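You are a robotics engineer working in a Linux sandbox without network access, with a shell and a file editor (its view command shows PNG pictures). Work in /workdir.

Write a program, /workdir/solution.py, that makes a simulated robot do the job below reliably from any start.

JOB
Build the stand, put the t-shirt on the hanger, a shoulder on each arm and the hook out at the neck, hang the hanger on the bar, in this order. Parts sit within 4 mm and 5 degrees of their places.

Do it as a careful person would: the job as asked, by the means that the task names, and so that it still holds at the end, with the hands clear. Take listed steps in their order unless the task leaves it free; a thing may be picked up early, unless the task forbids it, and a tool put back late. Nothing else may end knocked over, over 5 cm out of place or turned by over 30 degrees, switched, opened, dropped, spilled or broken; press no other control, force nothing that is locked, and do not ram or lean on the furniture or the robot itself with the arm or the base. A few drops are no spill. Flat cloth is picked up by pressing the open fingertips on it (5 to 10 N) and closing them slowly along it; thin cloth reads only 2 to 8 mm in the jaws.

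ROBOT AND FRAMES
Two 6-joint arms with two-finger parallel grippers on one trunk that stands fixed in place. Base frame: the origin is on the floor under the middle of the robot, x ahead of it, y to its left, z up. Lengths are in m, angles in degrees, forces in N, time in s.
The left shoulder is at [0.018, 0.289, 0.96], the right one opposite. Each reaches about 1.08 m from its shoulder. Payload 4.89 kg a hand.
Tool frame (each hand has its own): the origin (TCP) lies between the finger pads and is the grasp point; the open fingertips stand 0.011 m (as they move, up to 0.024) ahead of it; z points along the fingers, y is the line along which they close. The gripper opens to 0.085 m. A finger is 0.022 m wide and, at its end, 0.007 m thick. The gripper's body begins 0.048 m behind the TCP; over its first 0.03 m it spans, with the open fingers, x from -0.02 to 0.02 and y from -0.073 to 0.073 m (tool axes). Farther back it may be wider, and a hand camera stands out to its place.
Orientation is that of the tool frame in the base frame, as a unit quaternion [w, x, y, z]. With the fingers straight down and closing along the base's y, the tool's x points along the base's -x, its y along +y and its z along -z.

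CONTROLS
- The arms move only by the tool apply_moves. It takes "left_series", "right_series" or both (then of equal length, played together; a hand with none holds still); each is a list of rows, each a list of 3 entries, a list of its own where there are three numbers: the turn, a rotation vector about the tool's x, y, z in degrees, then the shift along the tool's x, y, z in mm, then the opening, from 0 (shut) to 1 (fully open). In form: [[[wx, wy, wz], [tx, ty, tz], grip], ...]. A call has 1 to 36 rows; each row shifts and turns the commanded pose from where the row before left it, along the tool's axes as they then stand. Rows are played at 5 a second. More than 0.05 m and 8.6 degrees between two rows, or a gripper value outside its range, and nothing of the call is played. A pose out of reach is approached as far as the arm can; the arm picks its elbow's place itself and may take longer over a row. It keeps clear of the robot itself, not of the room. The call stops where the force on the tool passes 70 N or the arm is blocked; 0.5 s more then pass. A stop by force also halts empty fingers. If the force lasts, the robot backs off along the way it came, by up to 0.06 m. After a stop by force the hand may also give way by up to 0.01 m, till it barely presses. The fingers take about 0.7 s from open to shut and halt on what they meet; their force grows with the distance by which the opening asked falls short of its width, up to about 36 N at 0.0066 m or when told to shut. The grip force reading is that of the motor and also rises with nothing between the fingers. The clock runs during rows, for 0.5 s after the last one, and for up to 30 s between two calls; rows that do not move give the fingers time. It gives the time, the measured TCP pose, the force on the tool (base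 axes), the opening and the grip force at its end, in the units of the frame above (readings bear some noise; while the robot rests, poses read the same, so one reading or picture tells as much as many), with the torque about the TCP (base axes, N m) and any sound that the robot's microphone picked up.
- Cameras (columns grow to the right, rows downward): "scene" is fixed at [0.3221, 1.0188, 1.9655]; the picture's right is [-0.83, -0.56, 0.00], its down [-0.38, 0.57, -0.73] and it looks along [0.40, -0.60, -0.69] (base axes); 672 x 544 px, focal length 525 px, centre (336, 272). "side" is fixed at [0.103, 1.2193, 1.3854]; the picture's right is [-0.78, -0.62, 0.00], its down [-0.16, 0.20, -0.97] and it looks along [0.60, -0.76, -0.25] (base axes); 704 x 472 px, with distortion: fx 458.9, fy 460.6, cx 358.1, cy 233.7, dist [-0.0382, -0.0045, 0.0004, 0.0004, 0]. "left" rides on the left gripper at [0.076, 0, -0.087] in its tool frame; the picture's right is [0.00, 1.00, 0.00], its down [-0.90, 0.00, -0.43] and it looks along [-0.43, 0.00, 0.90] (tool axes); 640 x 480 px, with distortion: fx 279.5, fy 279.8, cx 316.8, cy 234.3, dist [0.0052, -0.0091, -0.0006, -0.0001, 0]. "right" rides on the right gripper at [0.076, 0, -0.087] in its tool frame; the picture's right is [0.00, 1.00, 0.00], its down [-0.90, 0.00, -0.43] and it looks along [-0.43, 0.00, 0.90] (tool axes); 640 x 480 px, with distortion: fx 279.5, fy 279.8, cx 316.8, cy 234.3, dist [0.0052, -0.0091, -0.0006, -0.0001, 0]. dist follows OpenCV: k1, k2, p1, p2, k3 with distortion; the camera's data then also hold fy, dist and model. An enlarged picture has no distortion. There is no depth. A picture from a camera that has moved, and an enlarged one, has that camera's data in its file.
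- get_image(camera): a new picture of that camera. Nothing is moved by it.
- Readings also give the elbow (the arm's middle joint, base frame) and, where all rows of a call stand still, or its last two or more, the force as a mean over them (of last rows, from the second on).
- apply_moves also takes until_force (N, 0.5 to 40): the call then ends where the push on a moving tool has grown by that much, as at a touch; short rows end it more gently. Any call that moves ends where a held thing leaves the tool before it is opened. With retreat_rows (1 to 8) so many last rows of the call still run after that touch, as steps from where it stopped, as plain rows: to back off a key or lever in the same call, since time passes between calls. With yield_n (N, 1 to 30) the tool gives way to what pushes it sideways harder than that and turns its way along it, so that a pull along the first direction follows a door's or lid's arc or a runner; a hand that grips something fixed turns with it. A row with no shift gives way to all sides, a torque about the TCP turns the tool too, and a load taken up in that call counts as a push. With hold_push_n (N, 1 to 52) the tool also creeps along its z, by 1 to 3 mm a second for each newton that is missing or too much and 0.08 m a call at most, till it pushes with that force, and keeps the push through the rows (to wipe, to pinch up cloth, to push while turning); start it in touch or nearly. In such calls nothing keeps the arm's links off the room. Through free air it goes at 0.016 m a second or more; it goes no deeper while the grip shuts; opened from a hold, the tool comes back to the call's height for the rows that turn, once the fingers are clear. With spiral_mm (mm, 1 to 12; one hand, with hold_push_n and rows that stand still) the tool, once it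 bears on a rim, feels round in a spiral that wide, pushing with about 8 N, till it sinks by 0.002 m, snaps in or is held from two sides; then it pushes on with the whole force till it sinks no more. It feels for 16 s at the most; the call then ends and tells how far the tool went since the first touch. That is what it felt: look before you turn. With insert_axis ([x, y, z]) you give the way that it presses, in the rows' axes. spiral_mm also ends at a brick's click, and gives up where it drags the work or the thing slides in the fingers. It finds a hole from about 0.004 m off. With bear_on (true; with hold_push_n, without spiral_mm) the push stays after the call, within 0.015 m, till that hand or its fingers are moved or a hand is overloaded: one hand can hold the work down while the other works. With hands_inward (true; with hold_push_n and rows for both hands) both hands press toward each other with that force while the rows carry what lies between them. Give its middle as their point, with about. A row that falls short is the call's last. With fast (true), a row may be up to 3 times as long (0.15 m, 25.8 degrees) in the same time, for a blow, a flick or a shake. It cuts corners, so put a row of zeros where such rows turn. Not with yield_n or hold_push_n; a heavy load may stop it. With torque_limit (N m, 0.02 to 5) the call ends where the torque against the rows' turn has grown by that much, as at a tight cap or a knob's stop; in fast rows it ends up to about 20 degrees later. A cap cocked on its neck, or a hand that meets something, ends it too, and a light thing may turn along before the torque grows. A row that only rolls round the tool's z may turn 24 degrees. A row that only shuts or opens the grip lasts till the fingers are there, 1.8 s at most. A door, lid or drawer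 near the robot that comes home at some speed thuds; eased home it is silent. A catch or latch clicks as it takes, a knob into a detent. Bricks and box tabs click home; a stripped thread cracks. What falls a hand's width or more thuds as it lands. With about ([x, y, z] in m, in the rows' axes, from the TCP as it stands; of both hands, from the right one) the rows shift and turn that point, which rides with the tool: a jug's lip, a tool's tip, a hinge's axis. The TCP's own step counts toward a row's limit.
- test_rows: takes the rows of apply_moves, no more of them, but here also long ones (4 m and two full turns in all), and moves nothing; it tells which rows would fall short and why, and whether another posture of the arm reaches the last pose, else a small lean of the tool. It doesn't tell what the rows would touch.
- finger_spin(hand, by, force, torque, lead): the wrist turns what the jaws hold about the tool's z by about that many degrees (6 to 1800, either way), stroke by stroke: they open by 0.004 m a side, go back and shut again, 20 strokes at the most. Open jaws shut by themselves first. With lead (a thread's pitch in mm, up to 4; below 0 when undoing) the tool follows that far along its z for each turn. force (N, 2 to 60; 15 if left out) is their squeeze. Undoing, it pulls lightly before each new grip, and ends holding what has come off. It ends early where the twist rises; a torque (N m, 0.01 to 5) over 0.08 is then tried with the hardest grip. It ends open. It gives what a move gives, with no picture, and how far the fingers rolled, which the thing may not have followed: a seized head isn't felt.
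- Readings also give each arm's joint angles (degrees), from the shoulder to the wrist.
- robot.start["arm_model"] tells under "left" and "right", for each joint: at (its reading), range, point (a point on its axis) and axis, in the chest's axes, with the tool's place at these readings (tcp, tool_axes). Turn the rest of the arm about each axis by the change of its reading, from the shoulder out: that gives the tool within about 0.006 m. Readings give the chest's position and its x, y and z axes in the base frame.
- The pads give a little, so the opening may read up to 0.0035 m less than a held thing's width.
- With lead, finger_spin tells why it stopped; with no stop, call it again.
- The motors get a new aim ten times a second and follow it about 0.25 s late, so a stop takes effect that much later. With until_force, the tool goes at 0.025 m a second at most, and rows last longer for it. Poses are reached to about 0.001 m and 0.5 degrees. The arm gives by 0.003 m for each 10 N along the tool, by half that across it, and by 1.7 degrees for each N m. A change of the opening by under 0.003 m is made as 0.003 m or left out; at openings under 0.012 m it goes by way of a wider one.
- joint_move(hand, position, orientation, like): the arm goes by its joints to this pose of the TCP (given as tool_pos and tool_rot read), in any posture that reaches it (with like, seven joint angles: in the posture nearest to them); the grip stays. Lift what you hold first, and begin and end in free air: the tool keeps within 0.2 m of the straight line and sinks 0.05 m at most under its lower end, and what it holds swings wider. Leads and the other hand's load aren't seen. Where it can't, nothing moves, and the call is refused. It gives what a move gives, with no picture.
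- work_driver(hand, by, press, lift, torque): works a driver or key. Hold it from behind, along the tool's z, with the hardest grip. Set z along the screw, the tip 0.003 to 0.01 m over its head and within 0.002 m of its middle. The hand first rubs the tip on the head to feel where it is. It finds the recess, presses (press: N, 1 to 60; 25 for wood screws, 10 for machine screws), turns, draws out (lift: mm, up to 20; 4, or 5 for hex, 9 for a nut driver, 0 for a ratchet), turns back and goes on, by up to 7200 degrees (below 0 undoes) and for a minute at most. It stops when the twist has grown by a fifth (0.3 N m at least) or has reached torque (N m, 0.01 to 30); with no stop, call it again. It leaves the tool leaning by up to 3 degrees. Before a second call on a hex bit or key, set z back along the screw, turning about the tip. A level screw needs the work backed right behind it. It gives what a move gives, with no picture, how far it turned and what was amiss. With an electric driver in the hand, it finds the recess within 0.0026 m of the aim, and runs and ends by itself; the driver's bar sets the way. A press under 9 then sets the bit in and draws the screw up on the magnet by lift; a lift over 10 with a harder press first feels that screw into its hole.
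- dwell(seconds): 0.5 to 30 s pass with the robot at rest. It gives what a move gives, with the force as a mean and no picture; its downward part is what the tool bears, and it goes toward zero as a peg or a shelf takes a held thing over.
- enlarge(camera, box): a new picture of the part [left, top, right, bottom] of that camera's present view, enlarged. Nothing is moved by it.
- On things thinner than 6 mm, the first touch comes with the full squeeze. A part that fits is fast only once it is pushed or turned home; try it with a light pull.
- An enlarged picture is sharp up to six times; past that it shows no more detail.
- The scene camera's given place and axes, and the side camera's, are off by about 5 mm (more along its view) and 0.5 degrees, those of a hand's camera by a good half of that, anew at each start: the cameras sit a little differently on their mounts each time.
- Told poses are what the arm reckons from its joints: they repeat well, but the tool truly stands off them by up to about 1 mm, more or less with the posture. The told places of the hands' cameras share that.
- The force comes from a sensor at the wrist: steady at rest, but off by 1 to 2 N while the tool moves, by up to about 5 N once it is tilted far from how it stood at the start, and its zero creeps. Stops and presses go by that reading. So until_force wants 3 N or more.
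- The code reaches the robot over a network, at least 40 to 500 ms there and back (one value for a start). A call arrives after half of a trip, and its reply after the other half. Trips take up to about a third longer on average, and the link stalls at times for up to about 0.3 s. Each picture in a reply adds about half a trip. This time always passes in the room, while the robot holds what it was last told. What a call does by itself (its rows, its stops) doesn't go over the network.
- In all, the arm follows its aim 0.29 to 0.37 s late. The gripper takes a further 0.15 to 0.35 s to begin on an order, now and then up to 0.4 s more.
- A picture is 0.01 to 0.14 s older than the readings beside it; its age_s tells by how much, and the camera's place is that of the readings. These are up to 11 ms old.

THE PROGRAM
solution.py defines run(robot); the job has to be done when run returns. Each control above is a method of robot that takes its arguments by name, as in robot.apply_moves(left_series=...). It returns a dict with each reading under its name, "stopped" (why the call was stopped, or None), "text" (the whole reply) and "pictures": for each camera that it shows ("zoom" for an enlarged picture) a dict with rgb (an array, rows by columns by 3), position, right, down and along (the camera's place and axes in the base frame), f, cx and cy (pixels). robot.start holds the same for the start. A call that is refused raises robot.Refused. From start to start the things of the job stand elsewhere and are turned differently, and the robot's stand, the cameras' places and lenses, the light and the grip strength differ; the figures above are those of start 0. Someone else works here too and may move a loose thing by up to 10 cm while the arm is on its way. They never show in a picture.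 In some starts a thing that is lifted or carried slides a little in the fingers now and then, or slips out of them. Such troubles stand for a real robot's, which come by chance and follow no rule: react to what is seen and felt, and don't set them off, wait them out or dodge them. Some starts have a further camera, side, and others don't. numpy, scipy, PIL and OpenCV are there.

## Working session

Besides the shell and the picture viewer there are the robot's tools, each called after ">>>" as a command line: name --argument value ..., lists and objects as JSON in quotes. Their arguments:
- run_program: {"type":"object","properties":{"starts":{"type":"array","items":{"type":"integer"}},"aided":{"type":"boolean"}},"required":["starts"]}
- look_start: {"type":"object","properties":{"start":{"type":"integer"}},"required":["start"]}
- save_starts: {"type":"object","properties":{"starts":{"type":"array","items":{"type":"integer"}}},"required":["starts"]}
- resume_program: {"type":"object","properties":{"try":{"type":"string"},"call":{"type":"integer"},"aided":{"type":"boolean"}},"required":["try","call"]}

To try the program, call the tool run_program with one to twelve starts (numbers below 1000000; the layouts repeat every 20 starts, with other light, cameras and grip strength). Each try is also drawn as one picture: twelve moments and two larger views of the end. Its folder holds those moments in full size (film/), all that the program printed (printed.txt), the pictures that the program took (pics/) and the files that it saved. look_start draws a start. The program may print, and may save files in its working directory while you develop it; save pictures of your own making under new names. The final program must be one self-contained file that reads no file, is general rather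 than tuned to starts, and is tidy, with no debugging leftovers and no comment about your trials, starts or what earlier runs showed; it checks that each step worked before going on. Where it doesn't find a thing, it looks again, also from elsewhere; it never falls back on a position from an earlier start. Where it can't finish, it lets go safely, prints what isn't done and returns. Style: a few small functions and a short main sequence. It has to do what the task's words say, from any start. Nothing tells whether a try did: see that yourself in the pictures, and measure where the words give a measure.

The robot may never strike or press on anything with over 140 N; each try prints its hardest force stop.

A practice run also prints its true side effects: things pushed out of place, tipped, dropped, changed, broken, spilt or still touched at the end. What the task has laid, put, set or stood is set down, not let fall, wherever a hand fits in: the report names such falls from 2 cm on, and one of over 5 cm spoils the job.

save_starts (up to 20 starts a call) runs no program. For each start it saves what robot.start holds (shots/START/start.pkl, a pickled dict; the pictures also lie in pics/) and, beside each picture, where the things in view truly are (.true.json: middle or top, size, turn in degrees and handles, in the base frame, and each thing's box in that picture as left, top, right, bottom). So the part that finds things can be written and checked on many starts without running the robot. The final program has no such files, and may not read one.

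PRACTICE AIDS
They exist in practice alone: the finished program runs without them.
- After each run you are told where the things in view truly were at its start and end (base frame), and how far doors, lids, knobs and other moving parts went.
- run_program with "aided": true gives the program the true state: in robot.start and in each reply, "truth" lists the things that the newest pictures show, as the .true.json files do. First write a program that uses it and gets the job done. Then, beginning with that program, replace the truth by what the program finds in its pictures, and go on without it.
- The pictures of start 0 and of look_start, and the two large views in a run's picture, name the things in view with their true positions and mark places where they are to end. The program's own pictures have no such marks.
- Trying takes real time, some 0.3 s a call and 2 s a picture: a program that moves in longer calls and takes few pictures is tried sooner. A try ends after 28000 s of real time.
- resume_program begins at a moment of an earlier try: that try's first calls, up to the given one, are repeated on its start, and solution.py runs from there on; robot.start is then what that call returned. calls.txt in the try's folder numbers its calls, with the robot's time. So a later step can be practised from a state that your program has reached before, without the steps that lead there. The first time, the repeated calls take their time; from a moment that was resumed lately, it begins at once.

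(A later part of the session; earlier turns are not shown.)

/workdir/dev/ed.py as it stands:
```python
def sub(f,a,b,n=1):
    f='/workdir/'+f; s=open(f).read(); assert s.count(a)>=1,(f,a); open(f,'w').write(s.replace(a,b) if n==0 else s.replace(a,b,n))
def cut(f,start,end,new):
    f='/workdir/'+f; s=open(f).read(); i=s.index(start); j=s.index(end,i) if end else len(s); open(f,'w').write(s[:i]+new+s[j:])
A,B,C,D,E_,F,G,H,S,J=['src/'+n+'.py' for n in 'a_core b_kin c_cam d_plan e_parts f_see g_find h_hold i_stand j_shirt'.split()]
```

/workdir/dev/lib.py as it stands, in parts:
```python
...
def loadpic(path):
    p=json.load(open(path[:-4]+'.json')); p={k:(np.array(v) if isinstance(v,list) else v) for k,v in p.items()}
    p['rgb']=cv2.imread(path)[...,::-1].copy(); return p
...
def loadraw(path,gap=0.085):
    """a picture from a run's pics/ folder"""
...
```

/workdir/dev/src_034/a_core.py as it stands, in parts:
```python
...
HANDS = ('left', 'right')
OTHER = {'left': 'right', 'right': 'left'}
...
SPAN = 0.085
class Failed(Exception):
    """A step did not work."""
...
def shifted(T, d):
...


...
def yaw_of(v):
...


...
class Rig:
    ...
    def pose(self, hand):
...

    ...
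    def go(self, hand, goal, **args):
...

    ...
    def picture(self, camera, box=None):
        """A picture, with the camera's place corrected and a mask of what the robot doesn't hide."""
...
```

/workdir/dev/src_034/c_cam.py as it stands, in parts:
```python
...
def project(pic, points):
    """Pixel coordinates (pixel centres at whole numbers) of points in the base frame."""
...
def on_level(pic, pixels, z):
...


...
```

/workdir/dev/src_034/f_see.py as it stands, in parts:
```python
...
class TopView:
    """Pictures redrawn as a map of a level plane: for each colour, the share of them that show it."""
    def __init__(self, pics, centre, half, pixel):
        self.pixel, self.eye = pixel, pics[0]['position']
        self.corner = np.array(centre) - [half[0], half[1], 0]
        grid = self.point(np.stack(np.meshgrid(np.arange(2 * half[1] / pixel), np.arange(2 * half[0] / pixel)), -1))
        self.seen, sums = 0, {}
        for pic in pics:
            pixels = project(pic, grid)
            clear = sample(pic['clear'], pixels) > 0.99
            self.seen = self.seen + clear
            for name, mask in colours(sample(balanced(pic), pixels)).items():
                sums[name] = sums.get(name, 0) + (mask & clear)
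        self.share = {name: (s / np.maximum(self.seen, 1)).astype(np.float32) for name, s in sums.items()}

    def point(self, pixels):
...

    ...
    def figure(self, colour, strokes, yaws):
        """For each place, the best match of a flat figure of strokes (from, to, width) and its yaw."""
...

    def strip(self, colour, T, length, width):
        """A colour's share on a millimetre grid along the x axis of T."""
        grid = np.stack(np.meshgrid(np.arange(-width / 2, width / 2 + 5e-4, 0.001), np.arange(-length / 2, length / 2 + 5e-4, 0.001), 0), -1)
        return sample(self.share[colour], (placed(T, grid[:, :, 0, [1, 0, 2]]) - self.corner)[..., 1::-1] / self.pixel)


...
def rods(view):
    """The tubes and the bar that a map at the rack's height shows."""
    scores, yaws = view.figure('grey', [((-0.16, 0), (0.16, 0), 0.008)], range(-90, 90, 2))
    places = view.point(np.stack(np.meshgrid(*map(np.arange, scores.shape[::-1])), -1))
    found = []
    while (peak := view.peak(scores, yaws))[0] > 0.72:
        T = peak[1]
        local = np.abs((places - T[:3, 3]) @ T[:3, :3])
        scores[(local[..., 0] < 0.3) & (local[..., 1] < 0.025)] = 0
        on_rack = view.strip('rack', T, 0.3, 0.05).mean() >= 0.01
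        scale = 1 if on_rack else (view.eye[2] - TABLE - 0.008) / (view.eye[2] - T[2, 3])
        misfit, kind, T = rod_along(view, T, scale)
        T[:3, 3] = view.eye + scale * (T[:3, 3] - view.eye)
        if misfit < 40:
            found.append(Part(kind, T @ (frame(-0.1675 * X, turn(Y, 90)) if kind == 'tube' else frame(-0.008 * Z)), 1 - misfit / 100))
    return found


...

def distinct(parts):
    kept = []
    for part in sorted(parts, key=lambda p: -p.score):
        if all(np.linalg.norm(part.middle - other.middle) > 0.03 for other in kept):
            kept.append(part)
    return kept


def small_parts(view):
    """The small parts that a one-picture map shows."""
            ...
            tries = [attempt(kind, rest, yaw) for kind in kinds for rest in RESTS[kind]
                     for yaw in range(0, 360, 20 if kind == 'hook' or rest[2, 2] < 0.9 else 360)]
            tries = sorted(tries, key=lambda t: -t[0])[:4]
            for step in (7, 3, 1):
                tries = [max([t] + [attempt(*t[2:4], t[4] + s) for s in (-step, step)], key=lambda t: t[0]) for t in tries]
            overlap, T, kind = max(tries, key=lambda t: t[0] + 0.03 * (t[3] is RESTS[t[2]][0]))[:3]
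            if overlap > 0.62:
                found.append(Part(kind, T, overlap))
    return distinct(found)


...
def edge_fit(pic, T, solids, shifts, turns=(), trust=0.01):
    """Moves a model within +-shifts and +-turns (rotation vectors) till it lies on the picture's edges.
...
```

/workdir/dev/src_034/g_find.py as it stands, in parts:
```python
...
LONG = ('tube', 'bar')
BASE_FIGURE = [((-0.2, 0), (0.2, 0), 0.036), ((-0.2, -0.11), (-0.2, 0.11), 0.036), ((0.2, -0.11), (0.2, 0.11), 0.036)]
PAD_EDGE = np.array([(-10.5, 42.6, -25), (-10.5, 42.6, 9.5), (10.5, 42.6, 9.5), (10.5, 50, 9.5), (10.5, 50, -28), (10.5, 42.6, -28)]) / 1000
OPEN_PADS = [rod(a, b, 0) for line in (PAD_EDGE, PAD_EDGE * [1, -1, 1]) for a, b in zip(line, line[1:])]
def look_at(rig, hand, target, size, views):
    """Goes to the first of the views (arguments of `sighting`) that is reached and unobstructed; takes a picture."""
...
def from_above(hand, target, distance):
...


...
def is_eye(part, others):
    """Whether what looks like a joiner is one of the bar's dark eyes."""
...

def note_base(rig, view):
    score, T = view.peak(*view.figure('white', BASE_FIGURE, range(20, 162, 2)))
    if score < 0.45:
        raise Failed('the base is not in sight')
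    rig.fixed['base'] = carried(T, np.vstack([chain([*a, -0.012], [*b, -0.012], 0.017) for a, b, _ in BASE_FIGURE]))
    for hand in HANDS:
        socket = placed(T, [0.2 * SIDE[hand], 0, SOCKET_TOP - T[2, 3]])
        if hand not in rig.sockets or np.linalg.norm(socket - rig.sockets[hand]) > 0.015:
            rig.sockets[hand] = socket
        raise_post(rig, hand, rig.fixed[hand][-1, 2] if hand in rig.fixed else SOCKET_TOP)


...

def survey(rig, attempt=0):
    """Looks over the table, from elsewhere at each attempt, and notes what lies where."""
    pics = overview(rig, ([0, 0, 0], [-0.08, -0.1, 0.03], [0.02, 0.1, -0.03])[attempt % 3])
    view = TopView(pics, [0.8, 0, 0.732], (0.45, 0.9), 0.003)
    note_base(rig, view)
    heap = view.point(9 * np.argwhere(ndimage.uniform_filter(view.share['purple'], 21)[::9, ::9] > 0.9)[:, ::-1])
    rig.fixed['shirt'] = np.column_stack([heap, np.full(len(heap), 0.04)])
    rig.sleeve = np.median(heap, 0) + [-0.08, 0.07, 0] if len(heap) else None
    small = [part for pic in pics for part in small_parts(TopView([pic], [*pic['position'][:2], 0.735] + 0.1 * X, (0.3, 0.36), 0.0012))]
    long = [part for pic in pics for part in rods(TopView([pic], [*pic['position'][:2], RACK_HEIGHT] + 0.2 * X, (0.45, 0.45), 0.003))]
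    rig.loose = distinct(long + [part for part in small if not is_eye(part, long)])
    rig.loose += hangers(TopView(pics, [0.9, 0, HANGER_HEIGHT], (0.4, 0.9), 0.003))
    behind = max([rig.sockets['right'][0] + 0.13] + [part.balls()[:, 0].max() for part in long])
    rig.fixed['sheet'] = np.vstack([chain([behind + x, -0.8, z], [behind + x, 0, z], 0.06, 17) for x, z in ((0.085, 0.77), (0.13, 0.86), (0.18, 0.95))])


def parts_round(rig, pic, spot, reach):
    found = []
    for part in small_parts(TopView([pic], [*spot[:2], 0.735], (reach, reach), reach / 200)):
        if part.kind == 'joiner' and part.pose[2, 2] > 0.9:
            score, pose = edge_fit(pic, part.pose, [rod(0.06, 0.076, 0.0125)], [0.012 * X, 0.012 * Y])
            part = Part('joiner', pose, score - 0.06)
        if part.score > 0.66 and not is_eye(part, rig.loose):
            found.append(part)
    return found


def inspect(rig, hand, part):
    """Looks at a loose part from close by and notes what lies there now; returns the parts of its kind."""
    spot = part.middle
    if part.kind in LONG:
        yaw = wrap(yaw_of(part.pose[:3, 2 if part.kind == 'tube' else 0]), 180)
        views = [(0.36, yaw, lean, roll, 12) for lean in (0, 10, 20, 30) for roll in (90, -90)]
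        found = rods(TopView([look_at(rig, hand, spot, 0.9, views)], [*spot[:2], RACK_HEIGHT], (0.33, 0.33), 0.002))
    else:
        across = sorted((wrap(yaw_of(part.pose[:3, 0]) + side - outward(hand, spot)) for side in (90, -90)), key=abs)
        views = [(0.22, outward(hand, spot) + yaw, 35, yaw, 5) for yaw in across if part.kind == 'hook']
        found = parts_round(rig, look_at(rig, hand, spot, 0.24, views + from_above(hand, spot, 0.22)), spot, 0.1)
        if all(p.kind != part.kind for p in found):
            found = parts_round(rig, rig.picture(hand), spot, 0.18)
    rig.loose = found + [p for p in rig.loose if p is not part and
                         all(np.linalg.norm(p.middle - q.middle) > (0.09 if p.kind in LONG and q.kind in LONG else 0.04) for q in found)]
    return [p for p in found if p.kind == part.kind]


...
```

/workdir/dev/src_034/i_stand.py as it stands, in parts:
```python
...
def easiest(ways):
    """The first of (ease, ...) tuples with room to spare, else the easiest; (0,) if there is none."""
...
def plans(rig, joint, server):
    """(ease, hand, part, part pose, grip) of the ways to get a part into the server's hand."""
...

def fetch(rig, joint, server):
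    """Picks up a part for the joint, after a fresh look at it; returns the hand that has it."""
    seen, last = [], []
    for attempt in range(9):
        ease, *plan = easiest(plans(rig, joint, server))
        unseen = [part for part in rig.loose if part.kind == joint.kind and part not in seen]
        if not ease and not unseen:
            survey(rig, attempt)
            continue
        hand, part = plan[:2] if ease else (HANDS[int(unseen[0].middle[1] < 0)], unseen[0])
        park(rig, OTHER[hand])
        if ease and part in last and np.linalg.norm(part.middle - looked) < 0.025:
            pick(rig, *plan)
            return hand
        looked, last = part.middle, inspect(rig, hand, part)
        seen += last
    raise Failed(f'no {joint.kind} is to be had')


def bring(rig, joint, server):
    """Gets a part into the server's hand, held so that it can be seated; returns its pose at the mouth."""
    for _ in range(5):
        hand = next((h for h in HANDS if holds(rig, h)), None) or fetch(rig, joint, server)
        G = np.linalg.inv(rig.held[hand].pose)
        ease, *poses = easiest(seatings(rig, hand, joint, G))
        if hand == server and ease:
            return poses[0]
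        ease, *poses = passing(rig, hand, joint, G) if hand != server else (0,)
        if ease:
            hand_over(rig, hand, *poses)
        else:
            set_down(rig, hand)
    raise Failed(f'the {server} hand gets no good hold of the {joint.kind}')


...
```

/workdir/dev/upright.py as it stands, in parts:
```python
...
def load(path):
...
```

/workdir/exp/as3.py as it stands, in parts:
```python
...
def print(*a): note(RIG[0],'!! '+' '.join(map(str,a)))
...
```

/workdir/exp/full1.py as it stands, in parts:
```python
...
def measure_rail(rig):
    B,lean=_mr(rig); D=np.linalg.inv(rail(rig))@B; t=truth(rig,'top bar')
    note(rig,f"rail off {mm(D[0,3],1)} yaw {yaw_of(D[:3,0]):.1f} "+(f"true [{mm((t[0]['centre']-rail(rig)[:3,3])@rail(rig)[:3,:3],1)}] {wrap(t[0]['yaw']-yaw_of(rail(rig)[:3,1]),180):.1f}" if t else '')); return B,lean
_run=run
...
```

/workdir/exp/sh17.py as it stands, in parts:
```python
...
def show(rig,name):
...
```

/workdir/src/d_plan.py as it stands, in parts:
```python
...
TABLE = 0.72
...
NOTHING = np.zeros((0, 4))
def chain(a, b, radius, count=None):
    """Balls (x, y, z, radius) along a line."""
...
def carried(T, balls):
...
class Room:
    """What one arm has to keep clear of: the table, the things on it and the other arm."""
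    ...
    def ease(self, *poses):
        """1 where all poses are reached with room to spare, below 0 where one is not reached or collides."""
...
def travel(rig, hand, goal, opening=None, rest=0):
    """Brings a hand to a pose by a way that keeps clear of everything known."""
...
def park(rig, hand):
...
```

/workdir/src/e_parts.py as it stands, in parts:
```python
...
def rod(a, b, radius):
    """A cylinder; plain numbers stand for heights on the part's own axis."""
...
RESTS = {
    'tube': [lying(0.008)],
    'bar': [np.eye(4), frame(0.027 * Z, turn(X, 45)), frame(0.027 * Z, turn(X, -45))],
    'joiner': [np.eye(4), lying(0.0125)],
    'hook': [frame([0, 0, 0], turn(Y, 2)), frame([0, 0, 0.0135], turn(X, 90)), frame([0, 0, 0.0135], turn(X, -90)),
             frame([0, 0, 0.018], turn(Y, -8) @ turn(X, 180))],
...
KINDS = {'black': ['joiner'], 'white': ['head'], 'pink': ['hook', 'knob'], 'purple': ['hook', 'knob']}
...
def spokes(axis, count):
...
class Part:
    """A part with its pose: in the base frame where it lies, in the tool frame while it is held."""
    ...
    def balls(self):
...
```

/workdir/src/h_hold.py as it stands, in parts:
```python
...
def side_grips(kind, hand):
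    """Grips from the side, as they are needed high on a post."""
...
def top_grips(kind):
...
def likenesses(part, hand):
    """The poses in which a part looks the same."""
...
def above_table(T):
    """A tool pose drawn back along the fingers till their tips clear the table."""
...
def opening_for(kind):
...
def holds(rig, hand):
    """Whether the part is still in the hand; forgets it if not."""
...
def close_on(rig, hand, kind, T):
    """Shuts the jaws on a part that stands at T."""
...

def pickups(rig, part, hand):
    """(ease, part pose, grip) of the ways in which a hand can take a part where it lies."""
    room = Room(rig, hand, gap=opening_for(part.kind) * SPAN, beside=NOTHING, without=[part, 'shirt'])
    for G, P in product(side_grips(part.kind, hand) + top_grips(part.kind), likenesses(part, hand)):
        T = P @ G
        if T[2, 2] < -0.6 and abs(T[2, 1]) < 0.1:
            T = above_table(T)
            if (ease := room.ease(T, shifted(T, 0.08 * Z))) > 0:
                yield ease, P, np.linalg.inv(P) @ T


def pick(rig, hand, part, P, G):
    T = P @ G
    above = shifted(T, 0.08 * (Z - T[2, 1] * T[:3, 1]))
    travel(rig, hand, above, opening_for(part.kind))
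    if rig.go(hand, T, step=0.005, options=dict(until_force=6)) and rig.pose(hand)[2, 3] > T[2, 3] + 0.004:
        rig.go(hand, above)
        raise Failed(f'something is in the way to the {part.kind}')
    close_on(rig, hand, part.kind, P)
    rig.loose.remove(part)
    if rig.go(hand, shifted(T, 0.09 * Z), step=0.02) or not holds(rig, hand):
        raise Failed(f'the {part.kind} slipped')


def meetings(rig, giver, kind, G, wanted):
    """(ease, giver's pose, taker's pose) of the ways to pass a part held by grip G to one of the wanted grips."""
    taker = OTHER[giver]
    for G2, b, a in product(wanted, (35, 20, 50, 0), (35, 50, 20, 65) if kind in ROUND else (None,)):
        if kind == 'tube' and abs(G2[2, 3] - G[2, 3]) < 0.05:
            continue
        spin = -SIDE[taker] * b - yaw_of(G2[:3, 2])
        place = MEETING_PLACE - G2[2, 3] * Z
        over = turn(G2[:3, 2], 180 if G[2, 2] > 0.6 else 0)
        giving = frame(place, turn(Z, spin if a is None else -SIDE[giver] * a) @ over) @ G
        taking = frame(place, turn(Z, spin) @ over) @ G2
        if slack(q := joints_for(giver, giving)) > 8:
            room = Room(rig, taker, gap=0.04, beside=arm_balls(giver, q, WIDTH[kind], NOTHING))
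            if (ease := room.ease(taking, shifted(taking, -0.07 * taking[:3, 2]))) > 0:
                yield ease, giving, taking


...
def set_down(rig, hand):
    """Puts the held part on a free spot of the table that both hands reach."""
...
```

View /tmp/m1.png

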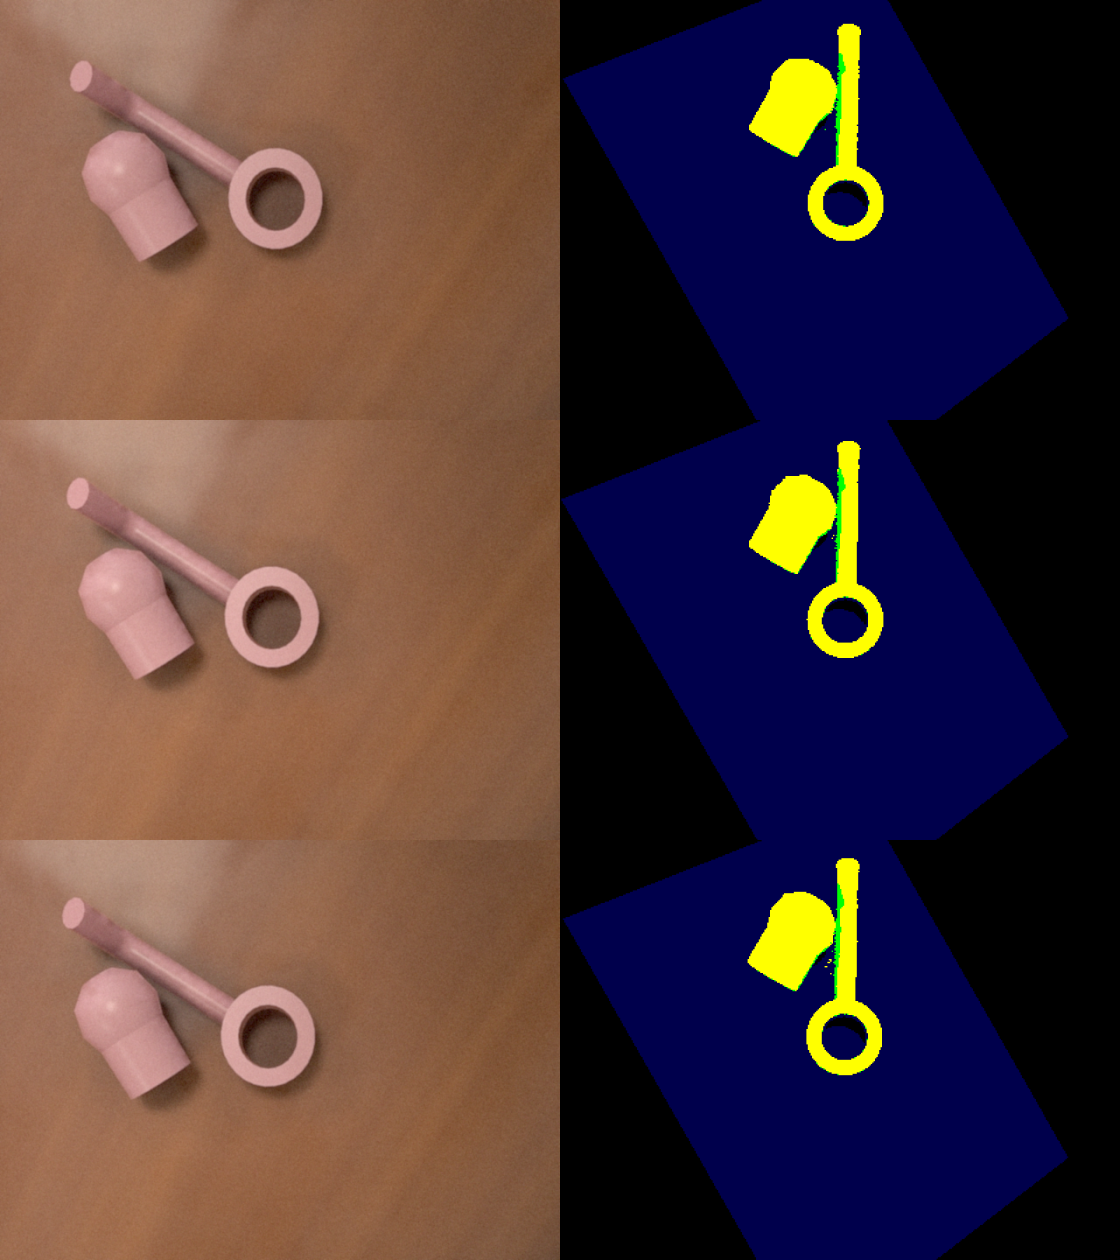

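```bash
cd /workdir && cat > /tmp/e.py <<'E'
exec(open('dev/ed.py').read()); K='src/k_hanger.py'
sub(F,"""        grid = self.point(np.stack(np.meshgrid(np.arange(2 * half[1] / pixel), np.arange(2 * half[0] / pixel)), -1))
        self.seen, sums = 0, {}
        for pic in pics:
            pixels = project(pic, grid)""","""        self.grid = self.point(np.stack(np.meshgrid(np.arange(2 * half[1] / pixel), np.arange(2 * half[0] / pixel)), -1))
        self.seen, sums = 0, {}
        for pic in pics:
            pixels = project(pic, self.grid)""")
sub(F,"""    places = view.point(np.stack(np.meshgrid(*map(np.arange, scores.shape[::-1])), -1))
""","")
sub(F,"np.abs((places - T[:3, 3])","np.abs((view.grid - T[:3, 3])")
sub(F,"""    def strip(self, colour""","""    def wipe(self, names, balls):
        \"\"\"Takes colours off the map where the balls stand.\"\"\"
        free = (cdist(self.grid[..., :2].reshape(-1, 2), balls[:, :2]) > balls[:, 3] + 0.002).all(1)
        for name in names:
            self.share[name] *= free.reshape(self.seen.shape)

    def strip(self, colour""")
sub(F,"def distinct(parts):","def distinct(parts, apart):")
sub(F,"other.middle) > 0.03 for","other.middle) > apart for")
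sub(F,"return distinct(found)","return distinct(found, 0.02)")
sub(G,"""PAD_EDGE =""","""RING = 0.011 * spokes(Z, 8)[:, :2]
# The colour, the number of the resting pose and the strokes by which a lying part is known from above.
FIGURES = {'joiner': ('black', 1, [((0.012, 0), (0.064, 0), 0.023)]),
           'head': ('white', 1, [((0.011, 0), (0.032, 0), 0.022), ((0.04, 0), (0.068, 0), 0.007)]),
           'knob': ('pink', 0, [((0.01, 0), (0.02, 0), 0.021)]),
           'hook': ('pink', 0, [((0.013, 0), (0.058, 0), 0.006)] + [(a, b, 0.004) for a, b in zip(RING, np.roll(RING, 1, 0))])}
ROUGH = 0.0  # the score of a part whose pose is no more than a guess
PAD_EDGE =""")
sub(G,"""def note_base(rig, view):""","""def stroke_balls(T, strokes):
    return carried(T, np.vstack([chain([*a, -0.012], [*b, -0.012], width / 2 - 0.001) for a, b, width in strokes]))


def note_base(rig, view):""")
sub(G,"carried(T, np.vstack([chain([*a, -0.012], [*b, -0.012], 0.017) for a, b, _ in BASE_FIGURE]))","stroke_balls(T, BASE_FIGURE)")
sub(G,"""and notes what lies where.\"\"\"""","""and notes what lies where. Returns the pictures.\"\"\"""")
sub(G,"""    rig.loose = distinct(long + [part for part in small if not is_eye(part, long)])""","""    long += [Part(part.kind, part.pose, 0.5) for part in rig.loose if part.kind in LONG]
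    rig.loose = distinct(long + [part for part in small if not is_eye(part, long)], 0.03)""")
sub(G,"""(0.13, 0.86), (0.18, 0.95))])
""","""(0.13, 0.86), (0.18, 0.95))])
    return pics


def hemmed_in(rig, view, kind):
    \"\"\"Seeks a part that lies on or against something else, and takes it off the map so that its neighbours show.\"\"\"
    colour, rest, strokes = FIGURES[kind]
    view.wipe(['white'], rig.fixed['base'])
    score, T = view.peak(*view.figure(colour, strokes, range(0, 360, 6)))
    part = Part(kind, shifted(T, (TABLE - T[2, 3]) * Z) @ RESTS[kind][rest], ROUGH)
    view.wipe(KINDS, carried(T, np.vstack([chain([*a, 0], [*b, 0], width / 2, 12) for a, b, width in strokes])))
    return [part] if score > 0.6 else []
""")
sub(G,"""            score, pose = edge_fit(pic, part.pose, [rod(0.06, 0.076, 0.0125)], [0.012 * X, 0.012 * Y])
            part = Part('joiner', pose, score - 0.06)""","""            score, pose = edge_fit(pic, part.pose, [rod(0.0759, 0.076, r) for r in (0.0125, 0.00845)], [0.012 * X, 0.012 * Y])
            part = Part('joiner', pose, score)""")
sub(G,"""        found = parts_round(rig, look_at(rig, hand, spot, 0.24, views + from_above(hand, spot, 0.22)), spot, 0.1)
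        if all(p.kind != part.kind for p in found):
            found = parts_round(rig, rig.picture(hand), spot, 0.18)""","""        pic = look_at(rig, hand, spot, 0.24, views + from_above(hand, spot, 0.22))
        found = parts_round(rig, pic, spot, 0.1)
        if all(p.kind != part.kind for p in found) and part.score == ROUGH:
            view = TopView([pic], [*spot[:2], 0.732], (0.1, 0.1), 0.0005)
            found = hemmed_in(rig, view, part.kind) + small_parts(view)
        elif all(p.kind != part.kind for p in found):
            found = parts_round(rig, rig.picture(hand), spot, 0.18)""")
sub(G,"""def stroke_balls(T, strokes):
    return carried(T, np.vstack([chain([*a, -0.012], [*b, -0.012], width / 2 - 0.001) for a, b, width in strokes]))


""","")
sub(G,"stroke_balls(T, BASE_FIGURE)","carried(T, np.vstack([chain([*a, -0.012], [*b, -0.012], 0.017) for a, b, _ in BASE_FIGURE]))")
cut(H,"def pickups(","def meetings(",'''def pickups(rig, part, hand):
    """(ease, part pose, grip) of the ways in which a hand can take a part where it lies; at a pinch, with a finger on something low."""
    low = ['base'] + [other for other in rig.loose if other.middle[2] < TABLE + 0.02]
    room, tight = (Room(rig, hand, gap=opening_for(part.kind) * SPAN, beside=NOTHING, without=[part, 'shirt'] + more) for more in ([], low))
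    for G, P in product(side_grips(part.kind, hand) + top_grips(part.kind), likenesses(part, hand)):
        T = P @ G
        if T[2, 2] < -0.6 and abs(T[2, 1]) < 0.1:
            way = above_table(T), shifted(above_table(T), 0.08 * Z)
            if (ease := room.ease(*way)) > 0 or tight.ease(*way) > 0:
                yield max(ease, 1e-4 / (2 - ease)), P, np.linalg.inv(P) @ way[0]


def pick(rig, hand, part, P, G):
    """Picks up a part; tells whether the fingers came all the way down to it."""
    T = P @ G
    above = shifted(T, 0.08 * (Z - T[2, 1] * T[:3, 1]))
    travel(rig, hand, above, opening_for(part.kind))
    rig.go(hand, T, step=0.005, options=dict(until_force=6))
    short = rig.pose(hand)[2, 3] - T[2, 3]
    if short > (0.004 if part.kind == 'hanger' else 0.03):
        rig.go(hand, above)
        raise Failed(f'something is in the way to the {part.kind}')
    if short > 0.004:
        rig.go(hand, shifted(rig.pose(hand), 0.004 * Z))
    close_on(rig, hand, part.kind, P)
    rig.loose.remove(part)
    if rig.go(hand, shifted(T, 0.09 * Z), step=0.02) or not holds(rig, hand):
        raise Failed(f'the {part.kind} slipped')
    return short <= 0.004


''')
cut(S,"def fetch(","def bring(",'''def fetch(rig, joint, server):
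    """Picks up a part for the joint, after a fresh look at it; returns the hand that has it. One that lies badly is moved first."""
    seen, last = [], []
    for attempt in range(11):
        ease, *plan = easiest(plans(rig, joint, server))
        unseen = [part for part in rig.loose if part.kind == joint.kind and part not in seen]
        if not ease and not unseen:
            pics = survey(rig, attempt)
            if attempt > 1 and joint.kind in FIGURES:
                rig.loose += hemmed_in(rig, TopView(pics, [0.8, 0, 0.732], (0.36, 0.75), 0.0015), joint.kind)
            continue
        hand, part = plan[:2] if ease else (HANDS[int(unseen[0].middle[1] < 0)], unseen[0])
        park(rig, OTHER[hand])
        if not ease or part not in last or np.linalg.norm(part.middle - looked) > 0.025:
            looked, last = part.middle, inspect(rig, hand, part)
            seen += last
        elif pick(rig, *plan) and part.score != ROUGH:
            return hand
        else:
            set_down(rig, hand)
    raise Failed(f'no {joint.kind} is to be had')


''')
E
python3 /tmp/e.py; cat > /tmp/t1.py <<'E'
exec(open('dev/lib.py').read())
class R: pass
def test(run,kinds,start):
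    d=f'runs/{run}/pics/'
    fs=[f for f in sorted(glob.glob(d+'*.png'),key=lambda f:int(f.split('/')[-1].split('_')[0])) if ('left' in f or 'right' in f) and int(f.split('/')[-1].split('_')[0])>=start]
    fs=[f for f in fs if (j:=json.load(open(f[:-4]+'.json')))['position'][2]>1.14 and abs(j['along'][2]+0.903)<0.01]
    for k in range(0,min(len(fs)-3,12),4):
        pics=[loadraw(f) for f in fs[k:k+4]]
        rig=R(); rig.fixed={}; rig.sockets={}
        note_base(rig,TopView(pics,[0.8,0,0.732],(0.45,0.9),0.003)); o=[]
        for kind in kinds:
            t0=time.time(); v=TopView(pics,[0.8,0,0.732],(0.36,0.75),0.0015)
            pk=v.peak; S=[]
            def peak(*a): r=pk(*a); S.append(r); return r
            v.peak=peak
            for i in range(3): hemmed_in(rig,v,kind)
            o.append(kind+' '+' '.join(f"{s:.2f}{T[:2,3].round(3)}" for s,T in S)+f' {time.time()-t0:.0f}s')
        print(run,fs[k][-13:],' | '.join(o),flush=True)
test('034_start312',['hook','knob'],250)
test('034_start322',['joiner','head'],120)
E
python3 /tmp/t1.py
```

```text
034_start312 250_right.png hook 0.57[0.743 0.022] 0.56[0.73  0.284] 0.55[0.98 0.57] 4s | knob 0.96[0.742 0.29 ] 0.71[0.694 0.009] 0.57[1.118 0.435] 3s
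034_start312 265_right.png hook 0.60[0.706 0.005] 0.58[0.929 0.476] 0.58[0.931 0.326] 4s | knob 0.97[0.743 0.291] 0.77[0.697 0.012] 0.61[0.73  0.027] 3s
034_start312 276_right.png hook 0.56[0.743 0.022] 0.55[0.931 0.378] 0.55[0.71 0.  ] 4s | knob 0.94[0.713 0.279] 0.74[0.694 0.009] 0.58[0.727 0.019] 3s
034_start322 /128_left.png joiner 0.86[ 0.81  -0.282] 0.49[0.893 0.684] 0.36[ 0.606 -0.518] 3s | head 0.71[ 1.146 -0.29 ] 0.67[ 1.14  -0.318] 0.64[ 1.091 -0.532] 3s
034_start322 /147_left.png joiner 0.92[ 0.737 -0.296] 0.67[0.917 0.683] 0.53[0.914 0.741] 3s | head 0.78[ 1.145 -0.32 ] 0.74[ 1.016 -0.552] 0.74[ 0.919 -0.47 ] 3s
034_start322 /167_left.png joiner 0.91[ 0.81 -0.28] 0.67[0.938 0.74 ] 0.51[ 0.804 -0.536] 3s | head 0.78[ 1.145 -0.321] 0.76[ 1.019 -0.556] 0.74[ 0.992 -0.465] 3s
```

```bash
cd /workdir && cat > /tmp/e.py <<'E'
exec(open('dev/ed.py').read()); K='src/k_hanger.py'
cut(F,"    def wipe(","    def strip(",'''    def without(self, colour, balls):
        """A colour's map with the places of the balls wiped out."""
        share = self.share[colour].copy()
        for ball in balls:
            cv2.circle(share, np.round((ball[:2] - self.corner[:2])[::-1] / self.pixel).astype(int).tolist(), round(ball[3] / self.pixel), 0, -1)
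        return share

''')
cut(G,"def hemmed_in(","def parts_round(",'''def hemmed_in(rig, view, kind):
    """Seeks a part that lies on or against something else; returns it with its neighbours."""
    colour, rest, strokes = FIGURES[kind]
    known = Room(rig, 'left', without=['shirt'] + [part for part in rig.loose if part.kind == kind]).things
    view.share['unknown'] = view.without(colour, NOTHING if kind == 'joiner' else known + [0, 0, 0, 0.002])
    score, T = view.peak(*view.figure('unknown', strokes, range(0, 360, 6)))
    if score < 0.6:
        return []
    own = carried(T, np.vstack([chain([*a, 0], [*b, 0], width / 2 + 0.003, 20) for a, b, width in strokes]))
    view.share.update({name: view.without(name, own) for name in KINDS})
    return [Part(kind, shifted(T, (TABLE - T[2, 3]) * Z) @ RESTS[kind][rest], ROUGH)] + small_parts(view)


''')
sub(G,'''def survey(''','''def ground_of(pic):
    return TopView([pic], [*pic['position'][:2], 0.735] + 0.1 * X, (0.3, 0.36), 0.0012)


def survey(''')
sub(G,"small_parts(TopView([pic], [*pic['position'][:2], 0.735] + 0.1 * X, (0.3, 0.36), 0.0012))]","small_parts(ground_of(pic))]")
E
python3 /tmp/e.py; cat > /tmp/t1.py <<'E'
exec(open('dev/lib.py').read())
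class R:
    held=dict.fromkeys(HANDS)
    def gap(s,h): return 0.08
    def joints(s,h): return np.array([-34,-20,116,112,79,-30.])
def test(run,kinds,start,miss):
    global overview
    d=f'runs/{run}/pics/'
    fs=[f for f in sorted(glob.glob(d+'*.png'),key=lambda f:int(f.split('/')[-1].split('_')[0])) if ('left' in f or 'right' in f) and int(f.split('/')[-1].split('_')[0])>=start]
    fs=[f for f in fs if (j:=json.load(open(f[:-4]+'.json')))['position'][2]>1.14 and abs(j['along'][2]+0.903)<0.01]
    rig=R(); rig.fixed={}; rig.sockets={}; rig.loose=[]
    def go(v,kind):
        pk=v.peak; S=[]
        def peak(*a): r=pk(*a); S.append(r); return r
        v.peak=peak; r=hemmed_in(rig,v,kind); s,T=S[0]
        return f"{s:.2f}{T[:2,3].round(3)}{yaw_of(T[:3,0]):.0f}"+''.join(p.kind[0] for p in r)
    for k in range(0,min(len(fs)-3,12),4):
        pics=[loadraw(f) for f in fs[k:k+4]]; overview=lambda *a:pics; survey(rig)
        for kind in kinds:
            t0=time.time(); print(run,fs[k][-13:],kind,*[go(ground_of(p),kind) for p in pics],f'{time.time()-t0:.0f}s',flush=True)
    for f,kind in miss:
        p=loadpic(f'runs/{run}/{f}.png'); p['clear']=np.ones(p['rgb'].shape[:2],np.float32); spot=on_level(p,np.array(p['rgb'].shape[1::-1])/2,0.732)
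        print(f,kind,go(TopView([p],spot,(0.1,0.1),0.0005),kind))
test('034_start312',['hook','knob'],250,[('miss506','hook'),('miss506','knob'),('miss532','hook')])
test('034_start322',['joiner','head'],120,[('pics/199_zoom','joiner'),('pics/158_zoom','joiner'),('pics/110_zoom','joiner'),('pics/110_zoom','head'),('pics/199_zoom','head')])
E
python3 /tmp/t1.py
```

```text
034_start312 250_right.png hook 0.01[ 0.749 -0.174]-72 0.87[0.741 0.02 ]174hkhkh 0.50[0.922 0.564]-90 0.83[0.745 0.022]180hhkh 3s
034_start312 250_right.png knob 0.01[ 0.768 -0.235]138 1.00[0.742 0.288]-156kkhhh 1.00[0.712 0.277]18kh 0.97[0.7   0.009]-30khhh 4s
034_start312 265_right.png hook 0.00[ 0.853 -0.085]-72 0.78[0.741 0.021]180hkhhk 0.84[0.741 0.02 ]168hkhk 0.78[0.744 0.021]180hkjhh 3s
034_start312 265_right.png knob 0.00[ 0.862 -0.088]138 1.00[0.716 0.275]30khh 1.00[0.714 0.279]18khkh 1.00[ 0.724 -0.004]156kjhhh 4s
034_start312 276_right.png hook 0.04[ 0.53  -0.181]-108 0.86[0.741 0.02 ]174hkkhh 0.49[0.926 0.497]96 0.82[0.745 0.022]180hhkh 3s
034_start312 276_right.png knob 0.06[ 0.511 -0.185]-48 0.99[0.743 0.289]-156kkhhh 0.97[0.741 0.286]-162kh 0.97[ 0.725 -0.004]156khhh 4s
miss506 hook 0.91[0.741 0.023]180hk
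miss506 knob 0.98[ 0.718 -0.003]156kh
miss532 hook 0.91[0.741 0.023]180hk
034_start322 /128_left.png joiner 1.00[ 0.734 -0.298]12jhkhhh 0.57[0.386 0.157]90 0.91[ 0.737 -0.295]12jhhkhj 0.97[ 0.807 -0.276]-162jjh 3s
034_start322 /128_left.png head 0.88[ 0.685 -0.254]-54hhkhhj 0.63[ 0.86  -0.038]96hkkhh 0.79[ 0.691 -0.163]18hhhkjj 0.84[ 0.689 -0.278]48hj 4s
034_start322 /147_left.png joiner 0.13[0.619 0.464]-36 0.85[0.921 0.802]90jhk 0.98[ 0.736 -0.295]12jhkkhhh 0.95[ 0.738 -0.295]12jhhjhj 4s
034_start322 /147_left.png head 0.62[ 0.568 -0.123]-174hkkhh 0.83[0.953 0.876]-102hhk 0.90[ 0.691 -0.249]-66hhkjkhh 0.75[ 0.727 -0.134]-132hhjhjj 5s
034_start322 /167_left.png joiner 0.12[0.62  0.463]-36 0.79[0.92  0.805]90jhk 0.97[ 0.736 -0.294]12jhkkhhh 0.94[ 0.738 -0.295]12jhhjhj 4s
034_start322 /167_left.png head 0.63[0.495 0.565]6hkhkh 0.77[0.949 0.877]-96hhk 0.91[ 0.691 -0.25 ]-66hhkkjhh 0.76[ 0.726 -0.134]-132hhjhjj 5s
pics/199_zoom joiner 0.93[ 0.813 -0.279]-168j
pics/158_zoom joiner 0.34[ 0.57  -0.537]-24
pics/110_zoom joiner 0.14[ 0.76  -0.492]174
pics/110_zoom head 0.47[ 0.749 -0.47 ]0
pics/199_zoom head 0.56[ 0.704 -0.285]90
```

```bash
cd /workdir && cat > /tmp/e.py <<'E'
exec(open('dev/ed.py').read()); K='src/k_hanger.py'
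sub(G,"    if score < 0.6:\n        return []\n    own","    if score < 0.7 or view.strip('table', T, 0.16, 0.1).mean() < 0.4:\n        return []\n    own")
sub(G,"""        if all(p.kind != part.kind for p in found) and part.score == ROUGH:
            view = TopView([pic], [*spot[:2], 0.732], (0.1, 0.1), 0.0005)
            found = hemmed_in(rig, view, part.kind) + small_parts(view)
""","""        if all(p.kind != part.kind for p in found) and part.score == ROUGH:
            found = hemmed_in(rig, TopView([pic], [*spot[:2], 0.735], (0.1, 0.1), 0.0005), part.kind)
""")
sub(S,"rig.loose += hemmed_in(rig, TopView(pics, [0.8, 0, 0.732], (0.36, 0.75), 0.0015), joint.kind)","rig.loose += distinct([part for pic in pics for part in hemmed_in(rig, ground_of(pic), joint.kind)[:1]], 0.06)")
E
python3 /tmp/e.py; python3 /tmp/t1.py
```

```text
034_start312 250_right.png hook 0.01[ 0.749 -0.174]-72 0.87[0.741 0.02 ]174hkhkh 0.50[0.922 0.564]-90 0.83[0.745 0.022]180hhkh 3s
034_start312 250_right.png knob 0.01[ 0.768 -0.235]138 1.00[0.742 0.288]-156kkhhh 1.00[0.712 0.277]18kh 0.97[0.7   0.009]-30khhh 4s
034_start312 265_right.png hook 0.00[ 0.853 -0.085]-72 0.78[0.741 0.021]180hkhhk 0.84[0.741 0.02 ]168hkhk 0.78[0.744 0.021]180hkjhh 3s
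034_start312 265_right.png knob 0.00[ 0.862 -0.088]138 1.00[0.716 0.275]30khh 1.00[0.714 0.279]18khkh 1.00[ 0.724 -0.004]156kjhhh 4s
034_start312 276_right.png hook 0.04[ 0.53  -0.181]-108 0.86[0.741 0.02 ]174hkkhh 0.49[0.926 0.497]96 0.82[0.745 0.022]180hhkh 3s
034_start312 276_right.png knob 0.06[ 0.511 -0.185]-48 0.99[0.743 0.289]-156kkhhh 0.97[0.741 0.286]-162kh 0.97[ 0.725 -0.004]156khhh 5s
miss506 hook 0.91[0.741 0.023]180hk
miss506 knob 0.98[ 0.718 -0.003]156kh
miss532 hook 0.91[0.741 0.023]180hk
034_start322 /128_left.png joiner 1.00[ 0.734 -0.298]12jhkhhh 0.57[0.386 0.157]90 0.91[ 0.737 -0.295]12jhhkhj 0.97[ 0.807 -0.276]-162 4s
034_start322 /128_left.png head 0.88[ 0.685 -0.254]-54hhkhhj 0.63[ 0.86  -0.038]96 0.79[ 0.691 -0.163]18hhhkjj 0.84[ 0.689 -0.278]48hj 4s
034_start322 /147_left.png joiner 0.13[0.619 0.464]-36 0.85[0.921 0.802]90 0.98[ 0.736 -0.295]12jhkkhhh 0.95[ 0.738 -0.295]12jhhjhj 3s
034_start322 /147_left.png head 0.62[ 0.568 -0.123]-174 0.83[0.953 0.876]-102 0.90[ 0.691 -0.249]-66hhkjkhh 0.75[ 0.727 -0.134]-132hhjhjj 4s
034_start322 /167_left.png joiner 0.12[0.62  0.463]-36 0.79[0.92  0.805]90 0.97[ 0.736 -0.294]12jhkkhhh 0.94[ 0.738 -0.295]12jhhjhj 4s
034_start322 /167_left.png head 0.63[0.495 0.565]6 0.77[0.949 0.877]-96 0.91[ 0.691 -0.25 ]-66hhkkjhh 0.76[ 0.726 -0.134]-132hhjhjj 4s
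pics/199_zoom joiner 0.93[ 0.813 -0.279]-168j
pics/158_zoom joiner 0.34[ 0.57  -0.537]-24
pics/110_zoom joiner 0.14[ 0.76  -0.492]174
pics/110_zoom head 0.47[ 0.749 -0.47 ]0
pics/199_zoom head 0.56[ 0.704 -0.285]90
```

```bash
cd /workdir && sed -i "s/T, 0.16, 0.1).mean() < 0.4:/T, 0.16, 0.1).mean() < 0.35:/" src/g_find.py; for d in runs/034_* runs/03[0123]_*; do echo -n "${d: -12} "; grep -o "rail off [-0-9.]* yaw [-0-9.]* \(true \[[-0-9.]*\)\?\|hang_up" $d/log.txt | sed -E 's/rail off //; s/ yaw [-0-9.]+ ?//; s/true \[/\//' | tr '\n' ' '; echo; done
```

```text
034_start312 
034_start313 
034_start314 -20.4 -2.5 -2.7 -3.0 hang_up -21.0 -14.7 0.6 
034_start315 
034_start316 -18.4 1.0 0.8 hang_up 1.8 
034_start317 -25.0 2.0 1.8 2.6 hang_up 29.9 25.2 1.4 
034_start318 -23.9 -1.8 -1.3 hang_up 1.1 1.8 
034_start319 -21.7 -0.3 0.0 -0.6 -0.3 hang_up 0.6 
034_start322 
034_start325 -16.9 2.4 3.1 hang_up 18.0 -26.0 2.6 
034_start328 -20.5 1.8 2.3 2.1 hang_up 6.0 7.5 0.5 
034_start331 -13.6 -2.5 
030_start300 -23.7/-23.6 -1.4/-1.6 -1.3/-1.6 2.0/0.4 hang_up 
030_start301 2.7/1.8 2.5/1.7 1.8/1.7 2.4/1.7 2.2/1.7 11.6/11.8 19.3/18.8 23.6/21.8 -2.4/-3.2 hang_up 
030_start302 -32.3/-28.6 -6.4/-2.6 -6.7/-2.6 -6.1/-2.6 -7.2/-2.6 23.2/27.4 -5.2/-0.6 -5.2/-1.6 -5.6/-1.6 hang_up 
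030_start303 -25.5/-24.1 -1.9/-1.0 -2.2/-1.0 -30.7/-29.7 -5.2/-4.2 -30.2/-29.5 -30.3/-29.7 hang_up 
030_start304 -21.4/-22.0 -23.7/-23.0 -27.1/-27.0 -28.7/-29.0 -28.9/-29.0 -27.9/-29.0 -28.9/-30.0 -30.2/-30.0 -30.1/-30.0 hang_up 
030_start305 -18.6/-18.5 -7.1/-5.4 -2.0/-1.3 
030_start306 -20.2/-19.3 -6.7/-6.4 -1.9/-1.3 -1.5/-1.3 -4.0/-3.3 1.9/1.7 hang_up 
030_start307 -23.7/-22.5 -1.3/-0.5 -1.4/-0.5 -26.3/-25.5 -2.9/-1.5 hang_up 
030_start308 
030_start309 -25.4/-26.0 -3.4/-3.9 -3.0/-3.9 -30.9/-31.9 -31.7/-31.9 -32.1/-32.9 -2.5/-2.9 hang_up 
030_start310 0.4/2.9 0.2/2.9 7.3/11.8 11.6/15.8 19.5/22.9 23.8/26.9 hang_up 
030_start311 
031_start304 
032_start304 
033_start304 
```

```bash
cd /workdir && for f in $(grep -l "left the tool" runs/*/log.txt); do echo "$(dirname $f | cut -c6-) n=$(grep -c 'stop stopped.*left the tool' $f) picks_before=$(sed '/left the tool/q' $f | grep -c 'pick ') $(grep -B1 -m1 'left the tool' $f | head -1 | cut -c11-70) END: $(grep -c 'not done' $f)"; done; ls -d runs/0{2[4-9],3}*_start* | wc -l
```

```text
018_start26 n=0 picks_before=2 d END: 0
018_start41 n=0 picks_before=4 t=578.8] picked 5 None gap 0.0 END: 0
018_start54 n=0 picks_before=1 ess of base, trunk or arm so far: 42 N END: 0
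022_start16 n=0 picks_before=1 t=211.5] r 0.580 gaps 0.0016 0.0084 F [ -4.5 -33.6 -11.7] [  END: 0
024_start24 n=2 picks_before=9 t=610.2] pick left hook 0.90 err [-2,1,-0] y-19 t2 gap 0.026 END: 0
024_start26 n=1 picks_before=8 t=688.9] pick left hook 0.68 err [2,1,-0] y-161 t2 gap 0.026 END: 0
025_start24 n=1 picks_before=8 t=495.6] == left hook [1,-2,2] y92 t6  END: 0
026_start16 n=2 picks_before=0 t=31.3]    stop None ['heard: thud, thud']  END: 0
028_start101 n=1 picks_before=0 t=58.5]    stop None ['heard: thud, thud']  END: 0
028_start112 n=1 picks_before=0 t=3.4] cal -0.7,1.1,0.6 #2:77 END: 0
028_start113 n=1 picks_before=0 t=45.1]    stop None ['heard: thud, thud']  END: 0
028_start114 n=2 picks_before=0 t=3.2] cal -0.2,-0.5,2.0 #2:78 END: 0
029_start200 n=1 picks_before=0 t=155.2] !! the collar slipped; trying again  END: 0
029_start207 n=1 picks_before=0 t=34.1]    stop None ['heard: thud']  END: 0
029_start209 n=1 picks_before=0 t=25.6]    stop None ['heard: thud']  END: 0
029_start215 n=1 picks_before=0 t=67.3]    stop None ['heard: thud, thud']  END: 0
030_start301 n=1 picks_before=7 t=398.9] pick right hook 0.79 err [-2,1,-0] y-164 t2 gap 0.0 END: 0
034_start312 n=1 picks_before=8 t=478.4] pick left hook 0.94 err unseen gap 0.0268  END: 1
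034_start313 n=1 picks_before=7 t=382.7] pick right hook 0.88 err unseen gap 0.027  END: 1
034_start314 n=1 picks_before=4 t=268.6] pick right joiner 0.83 err unseen gap 0.0247 #44:89 END: 0
034_start315 n=1 picks_before=9 t=519.0] pick right head 0.84 err unseen gap 0.0249  END: 1
034_start319 n=1 picks_before=11 t=789.0]   pecks -5.5 dT [-0.02 -0.06 -0.09]  END: 0
034_start322 n=1 picks_before=4 t=196.7] pick right joiner 0.84 err unseen gap 0.0232 #30:90 END: 1
88
```

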